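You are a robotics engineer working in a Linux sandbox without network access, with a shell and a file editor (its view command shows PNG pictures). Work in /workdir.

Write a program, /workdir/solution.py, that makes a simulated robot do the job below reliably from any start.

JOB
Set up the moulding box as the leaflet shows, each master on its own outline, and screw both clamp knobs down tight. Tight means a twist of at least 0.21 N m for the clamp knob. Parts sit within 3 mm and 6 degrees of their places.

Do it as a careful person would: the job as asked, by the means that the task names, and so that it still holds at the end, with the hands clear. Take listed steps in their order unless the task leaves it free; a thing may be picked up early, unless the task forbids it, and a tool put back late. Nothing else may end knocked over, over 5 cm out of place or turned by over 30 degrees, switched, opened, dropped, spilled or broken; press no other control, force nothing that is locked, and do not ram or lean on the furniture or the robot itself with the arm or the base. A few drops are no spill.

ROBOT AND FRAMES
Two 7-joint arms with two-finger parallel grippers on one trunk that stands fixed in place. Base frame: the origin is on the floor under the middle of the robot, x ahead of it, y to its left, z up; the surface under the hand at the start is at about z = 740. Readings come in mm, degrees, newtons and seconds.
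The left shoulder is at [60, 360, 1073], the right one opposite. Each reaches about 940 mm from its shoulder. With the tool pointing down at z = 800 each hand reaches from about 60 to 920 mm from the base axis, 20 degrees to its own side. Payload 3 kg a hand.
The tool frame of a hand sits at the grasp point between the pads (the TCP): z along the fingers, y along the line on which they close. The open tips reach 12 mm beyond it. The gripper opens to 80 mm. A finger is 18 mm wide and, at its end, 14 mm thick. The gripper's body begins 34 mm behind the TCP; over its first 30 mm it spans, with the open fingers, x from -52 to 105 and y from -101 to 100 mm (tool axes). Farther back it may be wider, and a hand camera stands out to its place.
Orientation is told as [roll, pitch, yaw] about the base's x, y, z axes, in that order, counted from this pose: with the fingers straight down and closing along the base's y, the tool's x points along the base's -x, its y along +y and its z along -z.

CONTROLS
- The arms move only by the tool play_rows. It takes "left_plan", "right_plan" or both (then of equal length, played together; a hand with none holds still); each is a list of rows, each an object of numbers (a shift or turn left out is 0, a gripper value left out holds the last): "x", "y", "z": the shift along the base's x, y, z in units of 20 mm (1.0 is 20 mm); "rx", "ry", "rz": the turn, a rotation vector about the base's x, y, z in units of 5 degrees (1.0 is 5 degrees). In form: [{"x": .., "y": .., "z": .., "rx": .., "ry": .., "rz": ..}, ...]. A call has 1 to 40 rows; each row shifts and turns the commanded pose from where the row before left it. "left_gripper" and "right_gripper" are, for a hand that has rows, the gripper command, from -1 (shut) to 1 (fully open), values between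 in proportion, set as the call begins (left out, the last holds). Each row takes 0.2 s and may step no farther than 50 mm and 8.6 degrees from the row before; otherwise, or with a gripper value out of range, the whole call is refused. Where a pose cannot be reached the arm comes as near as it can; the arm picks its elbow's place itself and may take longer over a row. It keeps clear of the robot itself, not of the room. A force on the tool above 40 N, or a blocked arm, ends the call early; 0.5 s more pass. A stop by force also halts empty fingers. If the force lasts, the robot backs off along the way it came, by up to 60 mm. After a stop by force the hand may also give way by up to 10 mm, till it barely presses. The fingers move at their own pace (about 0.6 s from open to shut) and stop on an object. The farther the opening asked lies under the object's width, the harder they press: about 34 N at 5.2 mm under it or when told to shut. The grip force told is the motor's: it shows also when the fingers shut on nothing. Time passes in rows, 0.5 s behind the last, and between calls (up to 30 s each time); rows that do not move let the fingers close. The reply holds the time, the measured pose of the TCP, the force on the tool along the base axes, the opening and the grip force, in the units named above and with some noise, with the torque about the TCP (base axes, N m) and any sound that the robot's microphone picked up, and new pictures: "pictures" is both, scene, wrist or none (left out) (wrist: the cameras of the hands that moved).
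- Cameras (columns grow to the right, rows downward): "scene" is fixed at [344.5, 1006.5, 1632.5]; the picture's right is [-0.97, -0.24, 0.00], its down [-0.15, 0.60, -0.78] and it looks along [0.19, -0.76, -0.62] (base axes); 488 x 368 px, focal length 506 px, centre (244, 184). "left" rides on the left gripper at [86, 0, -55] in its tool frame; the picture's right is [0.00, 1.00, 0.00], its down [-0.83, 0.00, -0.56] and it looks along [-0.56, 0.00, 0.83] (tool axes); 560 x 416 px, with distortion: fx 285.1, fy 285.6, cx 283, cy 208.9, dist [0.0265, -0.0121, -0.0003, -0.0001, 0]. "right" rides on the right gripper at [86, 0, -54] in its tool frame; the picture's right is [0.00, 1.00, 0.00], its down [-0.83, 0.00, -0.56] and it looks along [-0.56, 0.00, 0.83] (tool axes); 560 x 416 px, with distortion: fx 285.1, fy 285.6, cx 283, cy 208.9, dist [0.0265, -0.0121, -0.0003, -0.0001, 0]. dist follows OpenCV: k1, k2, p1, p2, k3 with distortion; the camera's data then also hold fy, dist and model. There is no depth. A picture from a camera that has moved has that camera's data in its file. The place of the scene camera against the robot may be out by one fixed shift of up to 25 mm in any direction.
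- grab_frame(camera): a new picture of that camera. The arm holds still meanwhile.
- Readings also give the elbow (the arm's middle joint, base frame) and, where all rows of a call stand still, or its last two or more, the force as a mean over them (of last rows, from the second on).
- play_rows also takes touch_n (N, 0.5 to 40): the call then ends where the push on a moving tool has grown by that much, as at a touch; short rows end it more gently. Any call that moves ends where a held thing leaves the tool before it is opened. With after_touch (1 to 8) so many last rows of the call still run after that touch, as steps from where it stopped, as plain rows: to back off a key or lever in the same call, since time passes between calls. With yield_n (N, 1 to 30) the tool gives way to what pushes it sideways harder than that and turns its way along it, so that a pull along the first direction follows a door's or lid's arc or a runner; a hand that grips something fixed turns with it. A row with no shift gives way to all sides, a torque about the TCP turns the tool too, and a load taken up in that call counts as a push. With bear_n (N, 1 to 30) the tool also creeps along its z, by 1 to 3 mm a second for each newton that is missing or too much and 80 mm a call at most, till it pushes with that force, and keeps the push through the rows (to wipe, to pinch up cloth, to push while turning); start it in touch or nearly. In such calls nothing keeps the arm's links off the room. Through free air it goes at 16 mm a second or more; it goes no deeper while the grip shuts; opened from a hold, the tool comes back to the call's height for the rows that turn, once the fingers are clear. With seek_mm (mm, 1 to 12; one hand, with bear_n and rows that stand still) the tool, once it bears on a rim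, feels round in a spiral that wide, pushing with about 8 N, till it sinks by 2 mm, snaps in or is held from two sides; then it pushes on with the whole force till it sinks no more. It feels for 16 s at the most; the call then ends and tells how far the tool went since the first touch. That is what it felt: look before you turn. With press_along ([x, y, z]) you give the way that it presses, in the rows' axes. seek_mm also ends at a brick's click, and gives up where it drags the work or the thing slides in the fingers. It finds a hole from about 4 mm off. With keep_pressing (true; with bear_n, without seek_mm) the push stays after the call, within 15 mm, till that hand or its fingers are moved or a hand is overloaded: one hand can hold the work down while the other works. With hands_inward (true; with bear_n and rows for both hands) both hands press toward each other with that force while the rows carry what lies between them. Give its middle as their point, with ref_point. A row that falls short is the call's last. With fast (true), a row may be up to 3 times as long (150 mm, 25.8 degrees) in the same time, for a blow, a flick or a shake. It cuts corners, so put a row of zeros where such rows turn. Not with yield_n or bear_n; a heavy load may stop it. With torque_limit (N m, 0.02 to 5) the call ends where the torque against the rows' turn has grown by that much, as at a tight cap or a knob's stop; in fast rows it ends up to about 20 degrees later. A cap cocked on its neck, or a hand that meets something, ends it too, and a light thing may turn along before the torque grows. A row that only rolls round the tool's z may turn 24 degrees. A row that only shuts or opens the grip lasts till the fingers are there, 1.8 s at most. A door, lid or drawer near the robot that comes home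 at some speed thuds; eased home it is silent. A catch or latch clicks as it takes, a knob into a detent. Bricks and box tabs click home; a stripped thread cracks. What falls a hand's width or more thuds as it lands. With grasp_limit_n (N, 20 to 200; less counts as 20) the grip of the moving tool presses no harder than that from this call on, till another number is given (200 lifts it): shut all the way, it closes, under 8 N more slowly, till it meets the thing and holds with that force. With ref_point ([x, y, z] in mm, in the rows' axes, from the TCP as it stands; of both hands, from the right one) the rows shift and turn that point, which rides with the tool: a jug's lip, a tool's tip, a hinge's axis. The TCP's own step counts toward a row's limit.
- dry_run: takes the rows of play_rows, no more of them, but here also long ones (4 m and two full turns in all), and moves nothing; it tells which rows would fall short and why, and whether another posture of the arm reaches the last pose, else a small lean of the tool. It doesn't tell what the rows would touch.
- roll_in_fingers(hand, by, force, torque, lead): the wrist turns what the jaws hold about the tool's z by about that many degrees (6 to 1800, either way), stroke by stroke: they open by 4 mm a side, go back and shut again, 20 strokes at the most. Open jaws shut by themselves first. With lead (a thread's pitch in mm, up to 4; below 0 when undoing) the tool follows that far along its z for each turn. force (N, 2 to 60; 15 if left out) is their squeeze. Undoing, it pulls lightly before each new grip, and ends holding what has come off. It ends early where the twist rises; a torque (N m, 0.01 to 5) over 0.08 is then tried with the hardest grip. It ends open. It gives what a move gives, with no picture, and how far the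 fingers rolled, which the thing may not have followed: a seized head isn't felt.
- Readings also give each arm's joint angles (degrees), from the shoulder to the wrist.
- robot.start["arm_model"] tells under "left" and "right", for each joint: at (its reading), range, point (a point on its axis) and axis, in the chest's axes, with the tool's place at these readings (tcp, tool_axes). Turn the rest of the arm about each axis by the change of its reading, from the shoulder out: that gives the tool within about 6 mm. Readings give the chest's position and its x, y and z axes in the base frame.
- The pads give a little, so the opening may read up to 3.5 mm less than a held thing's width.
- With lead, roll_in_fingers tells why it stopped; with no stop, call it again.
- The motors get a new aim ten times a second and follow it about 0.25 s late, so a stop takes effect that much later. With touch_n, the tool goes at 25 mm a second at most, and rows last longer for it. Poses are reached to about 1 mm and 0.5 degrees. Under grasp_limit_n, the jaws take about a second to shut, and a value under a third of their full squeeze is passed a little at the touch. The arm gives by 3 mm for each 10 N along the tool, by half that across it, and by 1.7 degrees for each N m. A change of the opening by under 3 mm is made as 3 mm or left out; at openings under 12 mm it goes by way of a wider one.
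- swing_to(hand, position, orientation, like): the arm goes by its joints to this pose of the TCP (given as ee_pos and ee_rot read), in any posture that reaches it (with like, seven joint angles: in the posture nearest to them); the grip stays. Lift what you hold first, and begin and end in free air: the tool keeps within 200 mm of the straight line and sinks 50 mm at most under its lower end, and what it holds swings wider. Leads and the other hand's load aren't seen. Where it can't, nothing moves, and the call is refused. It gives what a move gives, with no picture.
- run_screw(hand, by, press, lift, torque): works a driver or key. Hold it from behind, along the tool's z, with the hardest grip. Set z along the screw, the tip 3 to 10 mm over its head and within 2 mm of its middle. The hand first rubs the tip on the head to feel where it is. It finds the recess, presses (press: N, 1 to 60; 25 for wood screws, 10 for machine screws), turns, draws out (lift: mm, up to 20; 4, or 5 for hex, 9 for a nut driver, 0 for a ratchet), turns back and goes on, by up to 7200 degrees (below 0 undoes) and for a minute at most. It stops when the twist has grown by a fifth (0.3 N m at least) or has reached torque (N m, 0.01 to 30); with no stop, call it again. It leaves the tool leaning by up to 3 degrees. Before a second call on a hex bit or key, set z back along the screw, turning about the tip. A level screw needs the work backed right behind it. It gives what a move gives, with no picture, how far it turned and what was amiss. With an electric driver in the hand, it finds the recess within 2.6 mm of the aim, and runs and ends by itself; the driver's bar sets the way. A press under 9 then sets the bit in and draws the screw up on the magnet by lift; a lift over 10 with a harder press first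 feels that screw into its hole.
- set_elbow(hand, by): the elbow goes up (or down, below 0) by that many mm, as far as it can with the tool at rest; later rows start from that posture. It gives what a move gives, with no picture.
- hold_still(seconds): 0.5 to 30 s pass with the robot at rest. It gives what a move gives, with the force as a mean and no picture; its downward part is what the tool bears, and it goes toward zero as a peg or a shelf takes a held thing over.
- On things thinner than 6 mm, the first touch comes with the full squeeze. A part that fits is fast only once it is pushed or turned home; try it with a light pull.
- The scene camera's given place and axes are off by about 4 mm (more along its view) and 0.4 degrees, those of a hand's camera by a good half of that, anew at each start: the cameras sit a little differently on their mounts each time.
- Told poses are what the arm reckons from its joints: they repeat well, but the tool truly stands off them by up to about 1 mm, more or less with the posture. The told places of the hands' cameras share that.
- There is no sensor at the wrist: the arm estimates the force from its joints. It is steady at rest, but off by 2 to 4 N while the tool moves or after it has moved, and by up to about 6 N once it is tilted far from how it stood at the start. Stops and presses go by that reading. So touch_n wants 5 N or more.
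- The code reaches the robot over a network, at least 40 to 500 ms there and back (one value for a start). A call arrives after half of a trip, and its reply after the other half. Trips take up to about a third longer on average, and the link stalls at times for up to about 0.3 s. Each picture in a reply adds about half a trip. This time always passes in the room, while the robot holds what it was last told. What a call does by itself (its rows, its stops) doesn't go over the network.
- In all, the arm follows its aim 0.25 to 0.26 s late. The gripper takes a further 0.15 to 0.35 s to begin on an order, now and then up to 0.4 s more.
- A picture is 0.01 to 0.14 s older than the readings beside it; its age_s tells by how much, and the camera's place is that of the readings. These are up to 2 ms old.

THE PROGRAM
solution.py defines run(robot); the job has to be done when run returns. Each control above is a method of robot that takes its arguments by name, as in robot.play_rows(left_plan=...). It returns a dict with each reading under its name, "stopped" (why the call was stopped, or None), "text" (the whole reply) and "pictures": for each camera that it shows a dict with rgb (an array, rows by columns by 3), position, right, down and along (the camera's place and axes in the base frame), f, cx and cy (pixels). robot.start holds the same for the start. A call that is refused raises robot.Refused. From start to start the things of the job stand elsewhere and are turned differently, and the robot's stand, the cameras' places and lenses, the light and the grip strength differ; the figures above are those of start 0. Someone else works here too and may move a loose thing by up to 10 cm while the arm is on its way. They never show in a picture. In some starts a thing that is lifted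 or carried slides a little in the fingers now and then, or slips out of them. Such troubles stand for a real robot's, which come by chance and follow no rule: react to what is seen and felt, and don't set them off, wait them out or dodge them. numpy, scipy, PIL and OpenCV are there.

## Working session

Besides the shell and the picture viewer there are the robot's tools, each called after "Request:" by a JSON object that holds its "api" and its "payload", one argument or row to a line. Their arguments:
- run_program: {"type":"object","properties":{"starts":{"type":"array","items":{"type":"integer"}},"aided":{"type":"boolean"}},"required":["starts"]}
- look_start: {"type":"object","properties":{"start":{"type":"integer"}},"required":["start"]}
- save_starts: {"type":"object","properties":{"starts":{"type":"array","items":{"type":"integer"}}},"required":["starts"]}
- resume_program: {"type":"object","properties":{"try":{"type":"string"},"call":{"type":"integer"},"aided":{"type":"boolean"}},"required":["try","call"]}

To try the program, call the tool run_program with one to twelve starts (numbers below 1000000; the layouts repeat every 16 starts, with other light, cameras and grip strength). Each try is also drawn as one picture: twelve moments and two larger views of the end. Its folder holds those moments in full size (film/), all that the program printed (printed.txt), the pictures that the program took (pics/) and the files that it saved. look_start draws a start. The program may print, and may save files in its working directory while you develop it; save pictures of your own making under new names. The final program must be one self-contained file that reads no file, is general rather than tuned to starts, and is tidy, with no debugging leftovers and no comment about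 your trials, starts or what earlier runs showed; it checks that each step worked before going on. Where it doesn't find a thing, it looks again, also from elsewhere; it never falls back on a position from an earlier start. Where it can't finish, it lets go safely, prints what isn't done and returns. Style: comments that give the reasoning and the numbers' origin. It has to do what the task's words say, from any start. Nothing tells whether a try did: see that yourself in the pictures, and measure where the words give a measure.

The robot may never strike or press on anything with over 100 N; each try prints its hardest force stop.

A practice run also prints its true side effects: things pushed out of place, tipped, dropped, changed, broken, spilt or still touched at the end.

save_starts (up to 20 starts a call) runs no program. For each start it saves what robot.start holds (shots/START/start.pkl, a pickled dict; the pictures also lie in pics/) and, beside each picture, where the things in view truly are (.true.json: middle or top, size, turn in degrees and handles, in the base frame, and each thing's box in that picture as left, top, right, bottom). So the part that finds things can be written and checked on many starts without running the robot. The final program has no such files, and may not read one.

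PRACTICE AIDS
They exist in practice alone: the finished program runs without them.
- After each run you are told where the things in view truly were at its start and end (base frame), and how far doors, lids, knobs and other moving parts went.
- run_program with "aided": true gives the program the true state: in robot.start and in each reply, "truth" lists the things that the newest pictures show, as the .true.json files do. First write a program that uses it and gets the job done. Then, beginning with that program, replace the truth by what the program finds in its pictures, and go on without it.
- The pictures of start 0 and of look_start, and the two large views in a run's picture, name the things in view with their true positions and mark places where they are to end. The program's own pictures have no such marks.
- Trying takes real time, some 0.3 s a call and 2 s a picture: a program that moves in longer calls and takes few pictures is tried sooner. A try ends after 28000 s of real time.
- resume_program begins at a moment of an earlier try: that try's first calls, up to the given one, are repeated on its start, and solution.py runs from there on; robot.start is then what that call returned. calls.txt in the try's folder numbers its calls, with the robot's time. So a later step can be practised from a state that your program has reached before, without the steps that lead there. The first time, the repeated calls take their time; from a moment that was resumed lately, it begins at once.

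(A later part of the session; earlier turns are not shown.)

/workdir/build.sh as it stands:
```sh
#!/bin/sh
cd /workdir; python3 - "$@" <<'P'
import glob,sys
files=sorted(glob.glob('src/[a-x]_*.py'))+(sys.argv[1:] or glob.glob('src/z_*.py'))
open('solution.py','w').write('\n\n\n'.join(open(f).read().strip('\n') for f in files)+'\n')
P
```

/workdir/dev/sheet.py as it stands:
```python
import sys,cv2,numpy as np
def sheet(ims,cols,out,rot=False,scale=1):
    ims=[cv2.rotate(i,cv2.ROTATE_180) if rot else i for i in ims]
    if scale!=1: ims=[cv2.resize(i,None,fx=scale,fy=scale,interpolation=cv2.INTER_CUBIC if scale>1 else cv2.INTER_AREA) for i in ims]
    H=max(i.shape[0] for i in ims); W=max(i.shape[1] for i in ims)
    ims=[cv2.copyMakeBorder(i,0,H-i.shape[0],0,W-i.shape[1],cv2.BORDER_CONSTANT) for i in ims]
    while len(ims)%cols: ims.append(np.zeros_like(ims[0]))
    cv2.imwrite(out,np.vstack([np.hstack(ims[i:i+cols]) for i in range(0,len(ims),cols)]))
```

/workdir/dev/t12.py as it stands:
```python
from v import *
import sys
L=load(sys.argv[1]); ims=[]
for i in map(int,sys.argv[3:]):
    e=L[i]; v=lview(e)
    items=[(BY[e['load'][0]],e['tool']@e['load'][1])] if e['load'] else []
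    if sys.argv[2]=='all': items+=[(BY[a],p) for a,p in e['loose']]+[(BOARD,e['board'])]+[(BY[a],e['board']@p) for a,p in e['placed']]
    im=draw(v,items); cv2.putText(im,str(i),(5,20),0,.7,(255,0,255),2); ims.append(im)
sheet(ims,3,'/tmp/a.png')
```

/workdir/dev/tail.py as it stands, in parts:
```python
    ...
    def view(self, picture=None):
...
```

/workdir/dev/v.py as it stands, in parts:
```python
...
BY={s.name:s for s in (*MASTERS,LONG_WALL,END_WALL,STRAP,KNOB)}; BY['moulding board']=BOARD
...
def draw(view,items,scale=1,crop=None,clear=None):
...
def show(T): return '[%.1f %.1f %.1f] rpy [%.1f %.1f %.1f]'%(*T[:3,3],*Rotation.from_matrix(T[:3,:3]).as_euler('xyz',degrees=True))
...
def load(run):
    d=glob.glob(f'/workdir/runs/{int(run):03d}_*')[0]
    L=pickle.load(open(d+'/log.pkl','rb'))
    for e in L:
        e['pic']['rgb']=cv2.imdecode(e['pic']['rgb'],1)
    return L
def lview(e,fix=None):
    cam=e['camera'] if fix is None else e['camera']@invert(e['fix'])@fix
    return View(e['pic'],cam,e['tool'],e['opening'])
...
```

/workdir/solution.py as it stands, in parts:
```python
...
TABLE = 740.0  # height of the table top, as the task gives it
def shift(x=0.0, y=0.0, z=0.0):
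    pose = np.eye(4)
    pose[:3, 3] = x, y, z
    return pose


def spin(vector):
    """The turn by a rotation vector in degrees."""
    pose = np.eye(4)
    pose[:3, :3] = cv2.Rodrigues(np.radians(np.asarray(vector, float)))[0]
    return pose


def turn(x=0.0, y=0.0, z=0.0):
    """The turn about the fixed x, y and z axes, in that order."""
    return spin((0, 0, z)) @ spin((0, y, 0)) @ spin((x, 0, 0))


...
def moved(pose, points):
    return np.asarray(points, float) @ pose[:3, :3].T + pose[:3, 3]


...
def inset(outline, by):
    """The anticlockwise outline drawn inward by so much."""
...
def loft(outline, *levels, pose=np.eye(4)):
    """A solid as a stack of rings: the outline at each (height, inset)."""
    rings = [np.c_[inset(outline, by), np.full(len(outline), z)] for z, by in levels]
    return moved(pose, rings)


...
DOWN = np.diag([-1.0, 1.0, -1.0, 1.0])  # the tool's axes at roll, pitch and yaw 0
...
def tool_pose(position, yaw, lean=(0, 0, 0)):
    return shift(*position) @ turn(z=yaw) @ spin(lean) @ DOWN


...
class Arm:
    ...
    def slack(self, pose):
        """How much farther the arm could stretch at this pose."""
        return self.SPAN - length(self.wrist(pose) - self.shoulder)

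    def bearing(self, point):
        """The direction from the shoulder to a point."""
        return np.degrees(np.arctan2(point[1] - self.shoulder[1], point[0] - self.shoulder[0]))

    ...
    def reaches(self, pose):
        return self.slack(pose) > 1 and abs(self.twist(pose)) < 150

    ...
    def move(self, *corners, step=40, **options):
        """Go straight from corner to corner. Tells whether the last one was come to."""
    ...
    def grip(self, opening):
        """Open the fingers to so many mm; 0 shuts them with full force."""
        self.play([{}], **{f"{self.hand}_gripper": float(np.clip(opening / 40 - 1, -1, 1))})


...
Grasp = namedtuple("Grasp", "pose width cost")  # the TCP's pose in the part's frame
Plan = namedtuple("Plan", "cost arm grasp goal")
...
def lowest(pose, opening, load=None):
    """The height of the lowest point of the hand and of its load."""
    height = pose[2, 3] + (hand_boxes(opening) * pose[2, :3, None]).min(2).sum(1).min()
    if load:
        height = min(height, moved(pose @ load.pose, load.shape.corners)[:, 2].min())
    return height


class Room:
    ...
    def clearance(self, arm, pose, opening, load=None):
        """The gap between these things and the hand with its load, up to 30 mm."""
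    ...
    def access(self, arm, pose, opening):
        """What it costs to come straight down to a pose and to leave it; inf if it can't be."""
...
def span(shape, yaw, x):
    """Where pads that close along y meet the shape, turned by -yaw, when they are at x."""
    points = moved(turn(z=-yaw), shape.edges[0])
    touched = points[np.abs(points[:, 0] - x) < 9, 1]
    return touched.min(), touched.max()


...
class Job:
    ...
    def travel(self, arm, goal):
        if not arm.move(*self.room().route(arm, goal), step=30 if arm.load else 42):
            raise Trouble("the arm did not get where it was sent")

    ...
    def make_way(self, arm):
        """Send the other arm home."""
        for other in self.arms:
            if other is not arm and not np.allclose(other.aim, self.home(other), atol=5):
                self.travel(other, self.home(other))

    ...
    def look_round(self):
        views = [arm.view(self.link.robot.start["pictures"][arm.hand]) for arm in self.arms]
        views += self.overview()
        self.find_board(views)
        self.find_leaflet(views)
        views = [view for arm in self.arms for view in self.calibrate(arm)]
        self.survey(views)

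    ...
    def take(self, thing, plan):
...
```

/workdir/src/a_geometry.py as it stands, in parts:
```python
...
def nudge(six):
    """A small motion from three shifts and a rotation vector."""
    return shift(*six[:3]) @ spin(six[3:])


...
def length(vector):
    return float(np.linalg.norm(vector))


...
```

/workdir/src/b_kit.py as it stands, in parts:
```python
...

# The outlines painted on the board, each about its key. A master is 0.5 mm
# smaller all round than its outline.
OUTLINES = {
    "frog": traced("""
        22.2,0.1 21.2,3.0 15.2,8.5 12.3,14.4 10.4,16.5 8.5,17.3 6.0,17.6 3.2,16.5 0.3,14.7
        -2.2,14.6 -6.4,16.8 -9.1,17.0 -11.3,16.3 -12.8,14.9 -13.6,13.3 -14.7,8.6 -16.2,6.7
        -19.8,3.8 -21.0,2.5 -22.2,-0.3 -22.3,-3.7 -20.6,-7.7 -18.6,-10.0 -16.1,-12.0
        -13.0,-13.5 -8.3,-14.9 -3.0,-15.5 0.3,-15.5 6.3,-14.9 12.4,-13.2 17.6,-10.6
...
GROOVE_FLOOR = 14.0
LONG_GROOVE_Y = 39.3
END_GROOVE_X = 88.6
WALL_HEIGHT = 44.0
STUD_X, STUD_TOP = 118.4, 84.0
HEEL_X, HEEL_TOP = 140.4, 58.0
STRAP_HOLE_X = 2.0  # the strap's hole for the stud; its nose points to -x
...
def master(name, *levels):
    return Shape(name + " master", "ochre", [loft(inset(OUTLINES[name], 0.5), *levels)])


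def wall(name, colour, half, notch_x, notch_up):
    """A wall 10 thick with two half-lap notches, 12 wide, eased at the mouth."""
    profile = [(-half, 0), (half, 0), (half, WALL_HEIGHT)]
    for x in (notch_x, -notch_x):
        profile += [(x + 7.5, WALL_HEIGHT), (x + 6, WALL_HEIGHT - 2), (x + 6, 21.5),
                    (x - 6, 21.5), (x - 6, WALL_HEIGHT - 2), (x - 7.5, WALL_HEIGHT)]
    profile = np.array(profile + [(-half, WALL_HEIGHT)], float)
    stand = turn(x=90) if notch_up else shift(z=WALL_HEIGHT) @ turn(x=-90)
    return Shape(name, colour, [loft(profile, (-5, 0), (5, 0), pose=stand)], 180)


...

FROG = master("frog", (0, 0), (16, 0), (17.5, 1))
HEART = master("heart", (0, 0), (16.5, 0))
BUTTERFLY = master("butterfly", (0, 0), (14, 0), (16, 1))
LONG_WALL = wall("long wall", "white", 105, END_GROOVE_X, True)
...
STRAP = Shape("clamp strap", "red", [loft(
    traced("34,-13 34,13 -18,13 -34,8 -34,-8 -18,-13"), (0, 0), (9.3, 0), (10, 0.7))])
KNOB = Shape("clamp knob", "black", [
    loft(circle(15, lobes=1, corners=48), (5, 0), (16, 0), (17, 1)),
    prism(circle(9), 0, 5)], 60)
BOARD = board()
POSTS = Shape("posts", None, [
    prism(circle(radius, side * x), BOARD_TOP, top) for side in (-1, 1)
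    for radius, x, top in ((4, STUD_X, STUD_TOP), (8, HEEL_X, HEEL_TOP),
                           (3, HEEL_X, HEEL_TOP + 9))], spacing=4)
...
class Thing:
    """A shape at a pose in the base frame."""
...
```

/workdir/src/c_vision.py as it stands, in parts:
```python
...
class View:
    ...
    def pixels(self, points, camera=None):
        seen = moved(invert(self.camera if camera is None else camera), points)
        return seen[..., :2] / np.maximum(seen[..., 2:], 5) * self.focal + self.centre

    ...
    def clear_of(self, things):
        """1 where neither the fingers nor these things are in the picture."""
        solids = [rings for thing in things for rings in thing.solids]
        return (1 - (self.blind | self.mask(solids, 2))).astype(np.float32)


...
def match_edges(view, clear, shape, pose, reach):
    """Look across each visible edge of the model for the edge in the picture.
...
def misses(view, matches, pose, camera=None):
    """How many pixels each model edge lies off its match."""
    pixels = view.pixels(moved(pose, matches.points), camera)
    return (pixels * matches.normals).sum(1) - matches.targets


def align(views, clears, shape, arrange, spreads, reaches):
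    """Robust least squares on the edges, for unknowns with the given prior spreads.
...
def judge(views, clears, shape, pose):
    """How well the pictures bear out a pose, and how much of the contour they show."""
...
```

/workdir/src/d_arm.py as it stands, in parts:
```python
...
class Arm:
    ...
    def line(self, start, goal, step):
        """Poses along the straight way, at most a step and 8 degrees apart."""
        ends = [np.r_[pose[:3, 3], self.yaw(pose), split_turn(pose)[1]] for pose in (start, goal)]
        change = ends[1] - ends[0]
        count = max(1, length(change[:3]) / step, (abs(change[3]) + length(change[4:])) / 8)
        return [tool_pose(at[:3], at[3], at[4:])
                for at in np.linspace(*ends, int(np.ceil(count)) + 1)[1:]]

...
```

View /tmp/a.png

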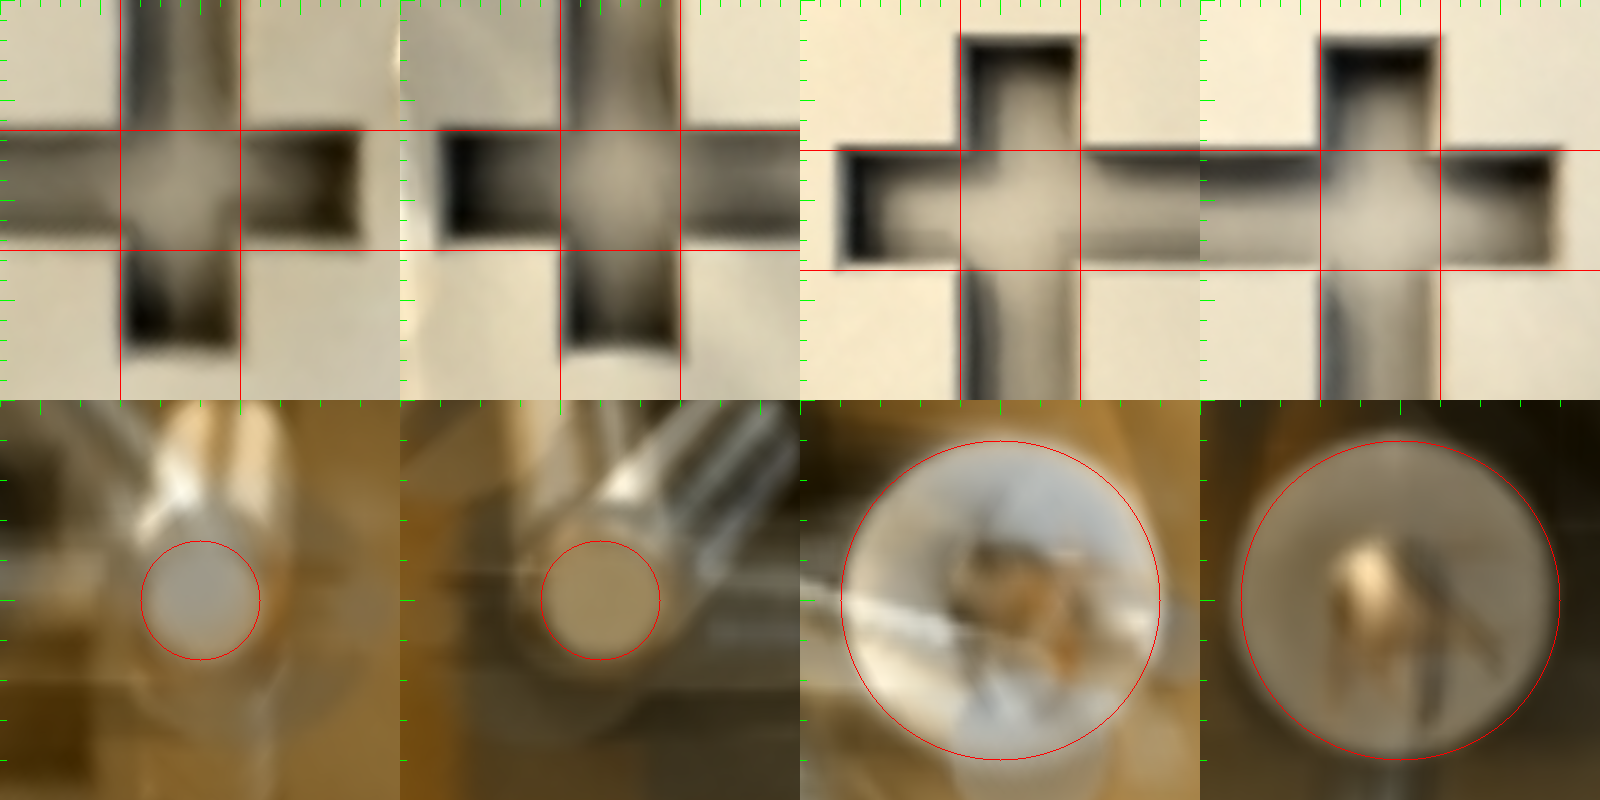

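```bash
cd /workdir; python3 - <<'E'
p='src/b_kit.py'; s=open(p).read()
s=s.replace("LONG_GROOVE_Y = 39.3","LONG_GROOVE_Y = 39.0").replace("END_GROOVE_X = 88.6","END_GROOVE_X = 88.0").replace("118.4, 84.0","118.0, 84.0").replace("140.4, 58.0","140.0, 58.0")
s=s.replace("inset(OUTLINES[name], 0.5)","inset(OUTLINES[name], 0.2)").replace("A master is 0.5 mm","A master is 0.2 mm")
s=s.replace('''FROG = master("frog", (0, 0), (16, 0), (17.5, 1))
HEART = master("heart", (0, 0), (16.5, 0))
BUTTERFLY = master("butterfly", (0, 0), (14, 0), (16, 1))''','''FROG = master("frog", (0, 0), (15, 0), (16.5, 1))
HEART = master("heart", (0, 0), (16.5, 0), (17.5, 0.8))
BUTTERFLY = master("butterfly", (0, 0), (14, 0), (16, 1.4))''')
s=s.replace("loft(profile, (-5, 0), (5, 0), pose=stand)","loft(profile, (-5, 0.5), (-4.5, 0), (4.5, 0), (5, 0.5), pose=stand)")
open(p,'w').write(s)
E
./build.sh dev/tail.py; python3 - <<'E'
from solution import *
for n,o in OUTLINES.items():
    m=cv2.moments(o.astype(np.float32)); print(n,m['m10']/m['m00'],m['m01']/m['m00'])
E
cat > dev/explore.py <<'E'
def look_at(self, arm, point, yaw, dist=130, lean=0):
    pose = tool_pose((0, 0, 0), yaw) @ turn(y=lean)
    cam = pose @ arm.mount
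    pose[:3, 3] = point - cam[:3, 2] * dist - cam[:3, 3]
    return pose

def do(self):
    self.look_round()
    arm = self.arms[1]
    self.make_way(arm)
    for shape in (KNOB, HEART, FROG, BUTTERFLY, STRAP):
      try:
        thing = max((t for t in self.loose if t.shape is shape), key=lambda t: arm.slack(tool_pose(t.middle, 0)))
        room = self.room(but=thing)
        best = None
        for yaw in {STRAP: (90, 270), KNOB: range(0, 360, 60)}.get(shape, range(0, 360, 45)):
            near, far = span(shape, yaw, 0)
            g = turn(z=yaw) @ shift(-3, (near + far) / 2, 17.5) @ turn(y=-22) @ DOWN
            c = room.access(arm, thing.pose @ g, min(80, far - near + 14))
            end = shift(*thing.pose[:3, 3]) @ shift(z=25) @ spin(72 * (thing.pose @ g)[:3, 1]) @ shift(*-(thing.pose @ g)[:3, 3]) @ thing.pose @ g
            c += room.access(arm, end, min(80, far - near + 14))
            print(shape.name, yaw, c, lowest(thing.pose @ g, 50))
            if best is None or c < best[0]: best = (c, Grasp(g, far - near, 0))
        if best[0] == np.inf: continue
        self.take(thing, Plan(0, arm, best[1], None))
        at = arm.aim
        end = shift(*at[:3, 3]) @ spin(72 * at[:3, 1]) @ shift(*-at[:3, 3]) @ at
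        arm.move(shift(z=20) @ at, shift(z=20) @ end)
        low = moved(end @ arm.load.pose, shape.corners)[:, 2].min()
        end = shift(z=TABLE - low) @ end
        print("lowest hand", lowest(end, arm.opening))
        arm.move(shift(z=8) @ end); arm.move(shift(z=-3) @ end, step=1.5, touch_n=6)
        print(arm.pose[2, 3] - end[2, 3], self.link.readings["stopped"])
        thing.pose = arm.pose @ arm.load.pose
        arm.grip(arm.opening + 14); arm.load = None
        arm.move(shift(z=70) @ arm.pose)
        self.loose.append(thing); arm.grip(80)
        for side in (-120, -40, 40, 120):
            goal = look_at(self, arm, thing.middle, arm.bearing(thing.middle) + 45 + side, 150, -20)
            print("look", lowest(goal, 80), self.room().clearance(arm, goal, 80))
            if self.room().clearance(arm, goal, 80) < 15 or not arm.reaches(goal): continue
            self.travel(arm, goal); arm.view()
      except Trouble as t:
        print("trouble", t); arm.load = None
        arm.move(shift(z=70) @ arm.pose)
Job.do = do
E
./build.sh dev/explore.py dev/tail.py
```

```text
frog 0.004583651445996127 0.030255745426339787
heart 0.014629797286648077 -0.010957234349948825
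butterfly 0.009218849027508622 -0.00438048078991557
```

Request:
{"api": "run_program", "payload": {
  "starts": [1,4],
  "aided": true
}}

```text
start 1: the program ran to its end; ended at 213 s after 127 calls; force stops 0; side effects: none; picture: runs/011_start1/film.png
truly, at the start (base frame, mm): moulding board middle [653.0, 40.0, 782.0], turned -93.0 degrees; frog master middle [669.0, -237.0, 749.0], turned -36.0 degrees; heart master middle [512.0, -212.0, 749.0], turned -4.0 degrees; butterfly master middle [830.0, -203.0, 749.0], turned 126.0 degrees; long wall middle [625.0, 382.0, 762.0], turned -76.0 degrees; end wall middle [488.0, 381.0, 762.0], turned -69.0 degrees; clamp strap middle [501.0, 128.0, 745.0], turned 110.0 degrees; long wall middle [723.0, 343.0, 762.0], turned -88.0 degrees; end wall middle [571.0, 361.0, 762.0], turned -91.0 degrees; clamp strap middle [523.0, 261.0, 745.0], turned 101.0 degrees; clamp knob middle [490.0, -40.0, 748.0], turned -152.0 degrees; clamp knob middle [508.0, -290.0, 748.0], turned -102.0 degrees; leaflet middle [895.0, 78.0, 873.0], turned -81.0 degrees
truly, at the end (base frame, mm): moulding board middle [653.0, 40.0, 782.0], turned -93.0 degrees; frog master middle [704.0, -246.0, 749.0], turned -174.0 degrees; heart master middle [491.0, -197.0, 757.0], turned -31.0 degrees; butterfly master middle [830.0, -203.0, 749.0], turned 126.0 degrees; long wall middle [625.0, 382.0, 762.0], turned -76.0 degrees; end wall middle [488.0, 381.0, 762.0], turned -69.0 degrees; clamp strap middle [525.0, 137.0, 745.0], turned 110.0 degrees; long wall middle [723.0, 343.0, 762.0], turned -88.0 degrees; end wall middle [571.0, 361.0, 762.0], turned -91.0 degrees; clamp strap middle [523.0, 261.0, 745.0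], turned 101.0 degrees; clamp knob middle [490.0, -40.0, 748.0], turned -152.0 degrees; clamp knob middle [505.0, -293.0, 756.0], turned -72.0 degrees; leaflet middle [895.0, 78.0, 873.0], turned -81.0 degrees; paint pack middle [538.0, 780.0, 748.0], turned -85.0 degrees; glitter pack middle [648.0, 790.0, 748.0], turned -94.0 degrees
butterfly master 135 inf 742.6277212075428
butterfly master 180 inf 742.6277207269941
butterfly master 225 inf 742.6277181440487
butterfly master 270 inf 742.627717916536
butterfly master 315 inf 742.6277197439942
clamp strap 90 8.195105930979441 742.6274926221847
clamp strap 270 inf 742.6274782619421
      [pic 37 #107 t=177]
take clamp strap right cost 0 [-0.1 -0.4 -0. ] (0.9101480351619475, 1.0)
  width 67.1 for 68.0 28.0
      [pic 38 #111 t=182]
  gripped [-1.61  3.19  0.  ] [-0.    0.   -1.77] (0.9103390673290723, 0.7640725467172786)
  in hand [-0.11 -0.21  0.  ] [ 0.19 -0.82  0.06] 0.93 0.76 67.1
      [pic 39 #113 t=184]
  in hand [ 0.36 -0.76 -0.37] [-0.21 -0.87 -0.52] 0.94 0.75 67.1
lowest hand 749.0307329202778
-2.9047216432024925 None
look 801.4999537521406 30
      [pic 40 #121 t=202]
look 801.4999537521406 30
      [pic 41 #123 t=206]
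look 801.4999537521406 30
      [pic 42 #125 t=208]
look 801.4999537521406 24.717322251624683
      [pic 43 #127 t=212]



                                                                                                                                                                                                                                                                                                                                                                                                                                                                                                                                                                                                                                                                                                                                                                                                                                                                                                                                                                                                                                                                                                                                                                                                                                                                                                                                                                                                                                                                                                                                                            real 218 cpu 18

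start 4: the program ran to its end; ended at 228 s after 126 calls; force stops 0; side effects: none; picture: runs/011_start4/film.png
truly, at the start (base frame, mm): moulding board middle [722.0, 141.0, 782.0], turned -86.0 degrees; frog master middle [627.0, -197.0, 749.0], turned 49.0 degrees; heart master middle [752.0, -157.0, 749.0], turned -128.0 degrees; butterfly master middle [793.0, -261.0, 749.0], turned 34.0 degrees; long wall middle [689.0, 432.0, 762.0], turned -91.0 degrees; end wall middle [541.0, 456.0, 762.0], turned -102.0 degrees; clamp strap middle [514.0, 84.0, 745.0], turned 145.0 degrees; long wall middle [798.0, 467.0, 762.0], turned -111.0 degrees; end wall middle [586.0, 435.0, 762.0], turned -95.0 degrees; clamp strap middle [576.0, 274.0, 745.0], turned 159.0 degrees; clamp knob middle [804.0, -92.0, 748.0], turned 8.0 degrees; clamp knob middle [541.0, -48.0, 748.0], turned 152.0 degrees
truly, at the end (base frame, mm): moulding board middle [722.0, 141.0, 782.0], turned -86.0 degrees; butterfly master middle [793.0, -261.0, 749.0], turned 34.0 degrees; long wall middle [689.0, 432.0, 762.0], turned -91.0 degrees; end wall middle [541.0, 456.0, 762.0], turned -102.0 degrees; clamp strap middle [527.0, 101.0, 745.0], turned 144.0 degrees; long wall middle [798.0, 467.0, 762.0], turned -111.0 degrees; end wall middle [586.0, 435.0, 762.0], turned -95.0 degrees; clamp strap middle [576.0, 274.0, 745.0], turned 159.0 degrees; clamp knob middle [804.0, -92.0, 748.0], turned 8.0 degrees; clamp knob middle [542.0, -78.0, 748.0], turned 162.0 degrees; paint pack middle [588.0, 830.0, 748.0], turned -85.0 degrees; leaflet middle [986.0, 134.0, 873.0], turned -91.0 degrees
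ly master 270 inf 742.6277240704985
butterfly master 315 inf 742.6277257790767
clamp strap 90 4.523504342002319 742.6274702829043
clamp strap 270 inf 742.6274488454337
      [pic 36 #105 t=188]
take clamp strap right cost 0 [ 0.9 -1.  -0. ] (0.9231464441274941, 1.0)
  width 67.0 for 68.0 37.8
      [pic 37 #109 t=193]
  gripped [ 1.17  0.47 -0.  ] [ 0.   -0.   -0.89] (0.9416765195970548, 0.7632683416070591)
  in hand [0.01 0.   0.08] [-0.05  0.45 -0.01] 0.94 0.76 67.0
      [pic 38 #111 t=195]
  in hand [ 0.34  0.21 -0.17] [0.29 0.8  0.18] 0.92 0.77 67.0
lowest hand 743.6854699769908
-0.5594077476166603 stopped in row 8 (right hand): the force on the tool changed by as much as was asked; the commanded pose now lies on the row's line, as far along as the tool got
look 803.5911987191959 30
      [pic 39 #120 t=218]
look 803.5911987191959 30
      [pic 40 #122 t=221]
look 803.5911987191959 30
      [pic 41 #124 t=224]
look 803.5911987191959 30
      [pic 42 #126 t=228]



                                                                                                                                                                                                                                                                                                                                                                                                                                                                                                                                                                                                                                                                                                                                                                                                                                                                                                                                                                                                                                                                                                                                                                                                                                                                                                                                                                                                                                                                        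                                                                                    real 230 cpu 18
```

```bash
cd /workdir; for r in runs/011* runs/012*; do ls -l --time-style=full-iso $r/log.pkl; grep -v '^\s*$' $r/printed.txt | grep -v 'found\|^look\| inf \|in hand' | cut -c1-150 | awk '/\[pic/{p=p" "$2; next}{print p" "$0; p=""}' | grep -v '^ [a-z ]* [0-9]* [0-9.]* 7[0-9.]*$'; done
```

```text
-rw-r--r-- 1 agent agent 14096324 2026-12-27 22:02:37.800431151 +0000 runs/011_start1/log.pkl
 0 1 2 3 4 5 6 7 8 calibrated left [-1.79 -4.78 -0.03  2.35 -0.45 -3.71  0.21  0.03 -0.2 ] (0.8576193167747608, 1.0)
 9 10 11 calibrated right [ 1.03  0.77 -0.32 -3.81 -0.26 -0.37  0.17 -0.05  0.27] (0.8109712314436364, 1.0)
 12 13 14 15 clamp knob 0 1.6393803082765839 742.6277398958961
 16 take clamp knob right cost 0 [1.7 1.4 0. ] (0.7892338610953399, 1.0)
   width 31.2 for 29.0 28.1
 17   gripped [ 4.97 -0.11  0.  ] [ 0.   -0.   -3.07] (0.38284883472294806, 0.6728694870037278)
 18 lowest hand 750.7105325248585
 -4.2844480960897044 None
 19 20 21 22 heart master 0 1.913618344579397 742.6277316195467
 23 take heart master right cost 0 [0.9 1.7 0. ] (0.7961413841399356, 1.0)
   width 37.1 for 38.1 28.0
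 24   gripped [1.39 0.65 0.  ] [-0.   -0.   -0.42] (0.595103690091559, 0.5885005979513978)
 25 lowest hand 755.1380714094998
 -2.1119940616113126 stopped in row 8 (right hand): the force on the tool changed by as much as was asked; the commanded pose now lies on the row's lin
 26 27 28 29 frog master 0 2.4195641692124203 742.6276797924735
 30 take frog master right cost 0 [0.8 0.7 0. ] (0.7365621353912293, 1.0)
   width 32.0 for 32.7 27.8
 31   gripped [2.01 0.26 0.  ] [ 0.   -0.   -0.84] (0.5665634366580073, 0.5548326572638143)
 32 lowest hand 755.858768596563
 -2.03267604043117 None
 33 34 35 36 clamp strap 90 8.195105930979441 742.6274926221847
 37 take clamp strap right cost 0 [-0.1 -0.4 -0. ] (0.9101480351619475, 1.0)
   width 67.1 for 68.0 28.0
 38   gripped [-1.61  3.19  0.  ] [-0.    0.   -1.77] (0.9103390673290723, 0.7640725467172786)
 39 lowest hand 749.0307329202778
 -2.9047216432024925 None
 40 41 42 43                                                                                                                                                       
-rw-r--r-- 1 agent agent 12751546 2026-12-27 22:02:50.496431615 +0000 runs/011_start4/log.pkl
 0 1 2 3 4 5 6 7 8 calibrated left [-2.81  0.21  0.29 -0.94 -2.57 -4.84 -0.06  0.2   0.18] (0.9853775080032575, 1.0)
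 9 10 11 calibrated right [ 0.06 -0.78 -0.18  3.19  0.49  4.71 -0.04 -0.07  0.02] (0.9475886316199787, 1.0)
 12 13 14 15 clamp knob 0 2.030976220529335 742.6274478929404
 16 take clamp knob right cost 0 [ 0.7  1.3 -0. ] (0.8439700761490625, 1.0)
   width 31.1 for 29.0 38.0
 17   gripped [-1.79  0.83  0.  ] [ 0.   -0.    1.21] (0.14950706738185945, 0.6416123278901762)
 18 lowest hand 746.1283434425343
 -0.40223804451477463 stopped in row 8 (right hand): the force on the tool changed by as much as was asked; the commanded pose now lies on the row's li
 19 20 21 22 heart master 45 5.872157208918797 742.6277329299112
 23 take heart master right cost 0 [0.1 0.5 0. ] (0.8210159849425198, 1.0)
   width 36.5 for 38.1 38.7
 24   gripped [ 0.45 -1.76  0.  ] [0.   0.   1.35] (0.5547996961977085, 0.6689359724534201)
 25 lowest hand 748.378794555847
 1.8472351879154303 stopped in row 8 (right hand): the force on the tool changed by as much as was asked; the commanded pose now lies on the row's line
 26 27 28 frog master 0 1.9907738287380485 742.6276807282077
 29 take frog master right cost 0 [ 0.9 -0.  -0. ] (0.8268917141509211, 1.0)
   width 43.4 for 44.3 38.2
 30   gripped [-0.72  0.57 -0.  ] [-0.   -0.    0.16] (0.610833546340629, 0.6560796939162458)
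 31 lowest hand 748.9713508895106
 0.85474757133818 stopped in row 8 (right hand): the force on the tool changed by as much as was asked; the commanded pose now lies on the row's line, 
 32 33 34 35 clamp strap 90 4.523504342002319 742.6274702829043
 36 take clamp strap right cost 0 [ 0.9 -1.  -0. ] (0.9231464441274941, 1.0)
   width 67.0 for 68.0 37.8
 37   gripped [ 1.17  0.47 -0.  ] [ 0.   -0.   -0.89] (0.9416765195970548, 0.7632683416070591)
 38 lowest hand 743.6854699769908
 -0.5594077476166603 stopped in row 8 (right hand): the force on the tool changed by as much as was asked; the commanded pose now lies on the row's lin
 39 40 41 42                                                                                                                                                       ls: cannot access 'runs/012*/log.pkl': No such file or directory
grep: runs/012*/printed.txt: No such file or directory
```

```bash
cd /workdir/dev; python3 - <<'E'
s=open('v.py').read()
s=s.replace("""    d=glob.glob(f'/workdir/runs/{int(run):03d}_*')[0]""","""    r,_,st=str(run).partition('_')
    d=glob.glob(f'/workdir/runs/{int(r):03d}_start{st or "*"}')[0]""")
open('v.py','w').write(s)
E
cat > t19.py <<'E'
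from v import *
ims=[]
for run,ids in (('11_1',(18,19,20,21,22,26,27,28,29,33,34,40,41)),('11_4',(19,20,21,26,27,28,32,33,34,39,40))):
    L=load(run)
    for i in ids:
        e=L[i]; v=lview(e)
        tr=min(e['truth'],key=lambda t:length(v.pixels(np.array(t['centre']))-(283,230)) if t['name'] in BY else 999)
        im=draw(v,[],2.7,(np.array(tr['centre']),50)); cv2.putText(im,'%s %d t%d'%(run,i,tr['tilt']),(5,20),0,.6,(255,0,255),2); ims.append(im)
sheet(ims,6,'/tmp/a.png')
E
python3 t19.py
```

```text
(no output)
```

View /tmp/a.png

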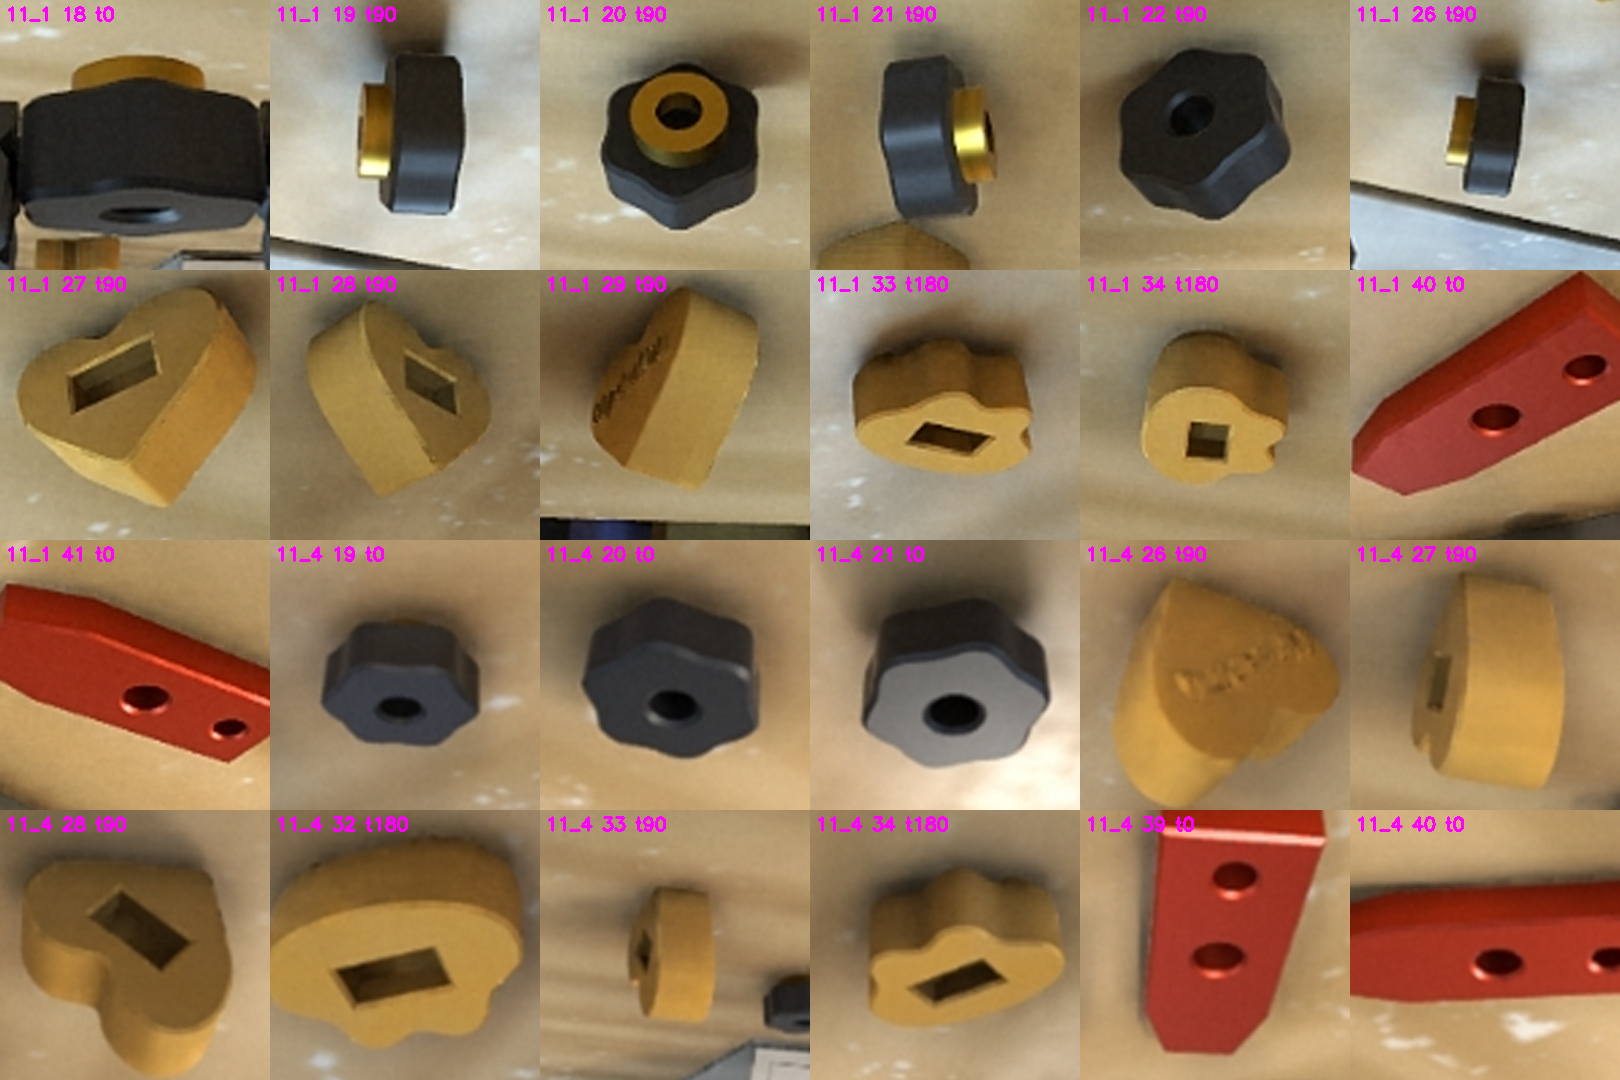

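```bash
cd /workdir/dev
cat > t20.py <<'E'
from v import *
np.set_printoptions(suppress=True,precision=2,linewidth=200)
def calib(V,B0,sp,reaches=(8,5,3,2,2)):
    C=[v.clear_of([Thing(POSTS,B0)]) for v in V]
    arr=lambda u,v:(shift(u[0],u[1])@B0@turn(z=u[2]),v.camera@nudge(u[3:]))
    u=align(V,C,BOARD,arr,sp,reaches); B=arr(u,V[0])[0]
    for v in V: v.camera=v.camera@nudge(u[3:])
    print(u[3:],show(B),['%.2f'%judge([v],[c],BOARD,B).score for v,c in zip(V,C)]); return nudge(u[3:]),B
for run in ('11_1','11_4','10'):
  L=load(run); print(run,[t['centre'] for t in L[8]['truth'] if 'board' in t['name']])
  for hand,ids,more in (('left',(6,7,8),(0,2,3,12,13)),('right',(9,10,11),(1,4,5,14,15))):
    for I in (ids,ids+more):
      for sp in ((9,9,9,1.5,1.5,2.5,.25,.25,.25),(9,9,9,3,3,5,.3,.3,.3)):
        fix,B=calib([lview(L[i],np.eye(4)) for i in I],L[12]['board'],sp,(10,8,5,3,2,2,2))
E
python3 t20.py; python3 t12.py 11_1 all 6 7 8 9 10 11
```

```text
11_1 [[653.0, 40.0, 782.0]]
[ 2.37 -0.36 -3.71  0.23  0.03 -0.21] [652.2 40.0 740.0] rpy [-0.0 -0.0 -93.5] ['0.90', '0.71', '0.96']
[ 2.6  -0.39 -3.69  0.23 -0.03 -0.16] [652.2 40.0 740.0] rpy [-0.0 -0.0 -93.5] ['0.90', '0.71', '0.96']
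[ 2.18 -0.94 -3.8   0.12  0.07 -0.2 ] [652.2 39.9 740.0] rpy [-0.0 -0.0 -93.5] ['0.89', '0.69', '0.96', '0.85', '0.58', '0.87', '0.58', '0.82']
[ 2.19 -0.97 -3.8   0.12  0.07 -0.19] [652.2 39.9 740.0] rpy [-0.0 -0.0 -93.5] ['0.89', '0.69', '0.96', '0.85', '0.58', '0.87', '0.58', '0.82']
[-3.55 -0.41  0.68  0.09 -0.06  0.25] [653.2 40.9 740.0] rpy [-0.0 -0.0 -93.8] ['0.67', '0.79', '0.92']
[-4.18 -0.15  0.16  0.17  0.06  0.19] [653.2 40.8 740.0] rpy [-0.0 -0.0 -93.7] ['0.69', '0.78', '0.92']
[-4.42 -0.8  -0.11  0.03  0.1   0.02] [653.3 41.0 740.0] rpy [-0.0 -0.0 -93.5] ['0.71', '0.77', '0.92', '0.94', '0.96', '0.82', '0.92', '0.82']
[-4.51 -0.74 -0.04  0.03  0.12  0.02] [653.3 41.0 740.0] rpy [-0.0 -0.0 -93.5] ['0.75', '0.76', '0.92', '0.94', '0.96', '0.82', '0.92', '0.82']
11_4 [[722.0, 141.0, 782.0]]
[-0.92 -2.61 -4.84 -0.07  0.2   0.17] [721.8 141.3 740.0] rpy [-0.0 0.0 -86.2] ['0.98', '0.98', '0.97']
[-1.06 -2.69 -4.86 -0.08  0.23  0.14] [721.8 141.3 740.0] rpy [-0.0 0.0 -86.2] ['0.98', '0.98', '0.97']
[-1.23 -2.71 -4.85 -0.08  0.27  0.2 ] [721.8 141.2 740.0] rpy [-0.0 0.0 -86.3] ['0.97', '0.98', '0.97', '0.95', '0.92', '0.94', '0.89', '0.93']
[-1.26 -2.75 -4.87 -0.09  0.27  0.21] [721.8 141.2 740.0] rpy [-0.0 0.0 -86.3] ['0.97', '0.98', '0.97', '0.95', '0.91', '0.94', '0.89', '0.93']
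[ 3.18  0.49  4.72 -0.04 -0.07  0.03] [721.9 140.5 740.0] rpy [-0.0 0.0 -86.4] ['0.93', '0.94', '0.96']
[ 3.61  0.52  4.74 -0.03 -0.18  0.14] [722.0 140.4 740.0] rpy [-0.0 0.0 -86.6] ['0.93', '0.94', '0.96']
[ 2.98  0.18  4.8  -0.11 -0.03  0.01] [721.9 140.6 740.0] rpy [-0.0 0.0 -86.4] ['0.93', '0.94', '0.96', '0.94', '0.95', '0.94', '0.87', '0.95']
[ 3.    0.15  4.81 -0.11 -0.03  0.  ] [721.9 140.6 740.0] rpy [-0.0 0.0 -86.4] ['0.93', '0.94', '0.96', '0.94', '0.95', '0.94', '0.88', '0.95']
10 [[688.0, 110.0, 782.0]]
[ 0.98  0.55  2.37  0.06 -0.03 -0.09] [688.4 110.2 740.0] rpy [0.0 -0.0 -86.6] ['0.98', '0.94', '0.97']
[ 1.07  0.57  2.38  0.06 -0.06 -0.07] [688.4 110.2 740.0] rpy [0.0 -0.0 -86.6] ['0.98', '0.94', '0.97']
[ 0.47  0.44  2.4   0.03  0.09 -0.16] [688.4 110.1 740.0] rpy [0.0 -0.0 -86.5] ['0.98', '0.94', '0.96', '0.93', '0.90', '0.95', '0.93', '0.93']
[ 0.47  0.45  2.41  0.03  0.09 -0.16] [688.4 110.1 740.0] rpy [0.0 -0.0 -86.5] ['0.98', '0.94', '0.96', '0.93', '0.90', '0.95', '0.93', '0.93']
[-2.17 -0.53  2.34  0.06  0.05  0.22] [689.9 108.7 740.0] rpy [0.0 -0.0 -86.8] ['0.91', '0.78', '0.96']
[-2.37 -0.57  2.36  0.05  0.1   0.17] [689.9 108.7 740.0] rpy [0.0 -0.0 -86.7] ['0.91', '0.79', '0.96']
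[-2.23 -0.79  2.47  0.    0.08  0.03] [689.9 108.8 740.0] rpy [0.0 -0.0 -86.6] ['0.91', '0.79', '0.96', '0.95', '0.78', '0.93', '0.77', '0.94']
[-2.27 -0.8   2.49  0.    0.09  0.03] [689.9 108.8 740.0] rpy [0.0 -0.0 -86.6] ['0.91', '0.79', '0.96', '0.95', '0.78', '0.93', '0.79', '0.94']
```

```bash
cd /workdir/dev; cat > t21.py <<'E'
from v import *
from t20 import calib
L=load('11_1'); ims=[]
for ids in ((6,7,8,2,3,12,13),(9,10,11,4,5,14,15)):
    V=[lview(L[i],np.eye(4)) for i in ids]; fix,B=calib(V,L[12]['board'],(9,9,9,3,3,5,.3,.3,.3),(10,8,5,3,2,2,2))
    for v in V[:2]:
        im=draw(v,[],1.5); m=match_edges(v,v.clear_of([Thing(POSTS,B)]),BOARD,B,3); e=misses(v,m,B)
        for p,n,ee,s in zip(v.pixels(moved(B,m.points)),m.normals,e,m.strengths):
            a=(p+.5)*1.5; cv2.line(im,tuple(a.astype(int)),tuple((a-n*ee*8).astype(int)),(0,255,0) if s>.7 else (0,0,255))
        ims.append(im)
sheet(ims,2,'/tmp/a.png')
E
sed -i "s/^for run in ('11_1'/for run in [] if __name__!='__main__' else ('11_1'/" t20.py; python3 t21.py
```

```text
[ 2.15 -0.95 -3.76  0.12  0.08 -0.22] [652.2 39.9 740.0] rpy [-0.0 -0.0 -93.5] ['0.89', '0.71', '0.96', '0.56', '0.87', '0.57', '0.81']
[-4.51 -0.77 -0.02  0.03  0.13  0.01] [653.3 41.0 740.0] rpy [-0.0 -0.0 -93.5] ['0.74', '0.76', '0.91', '0.96', '0.82', '0.92', '0.82']
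```

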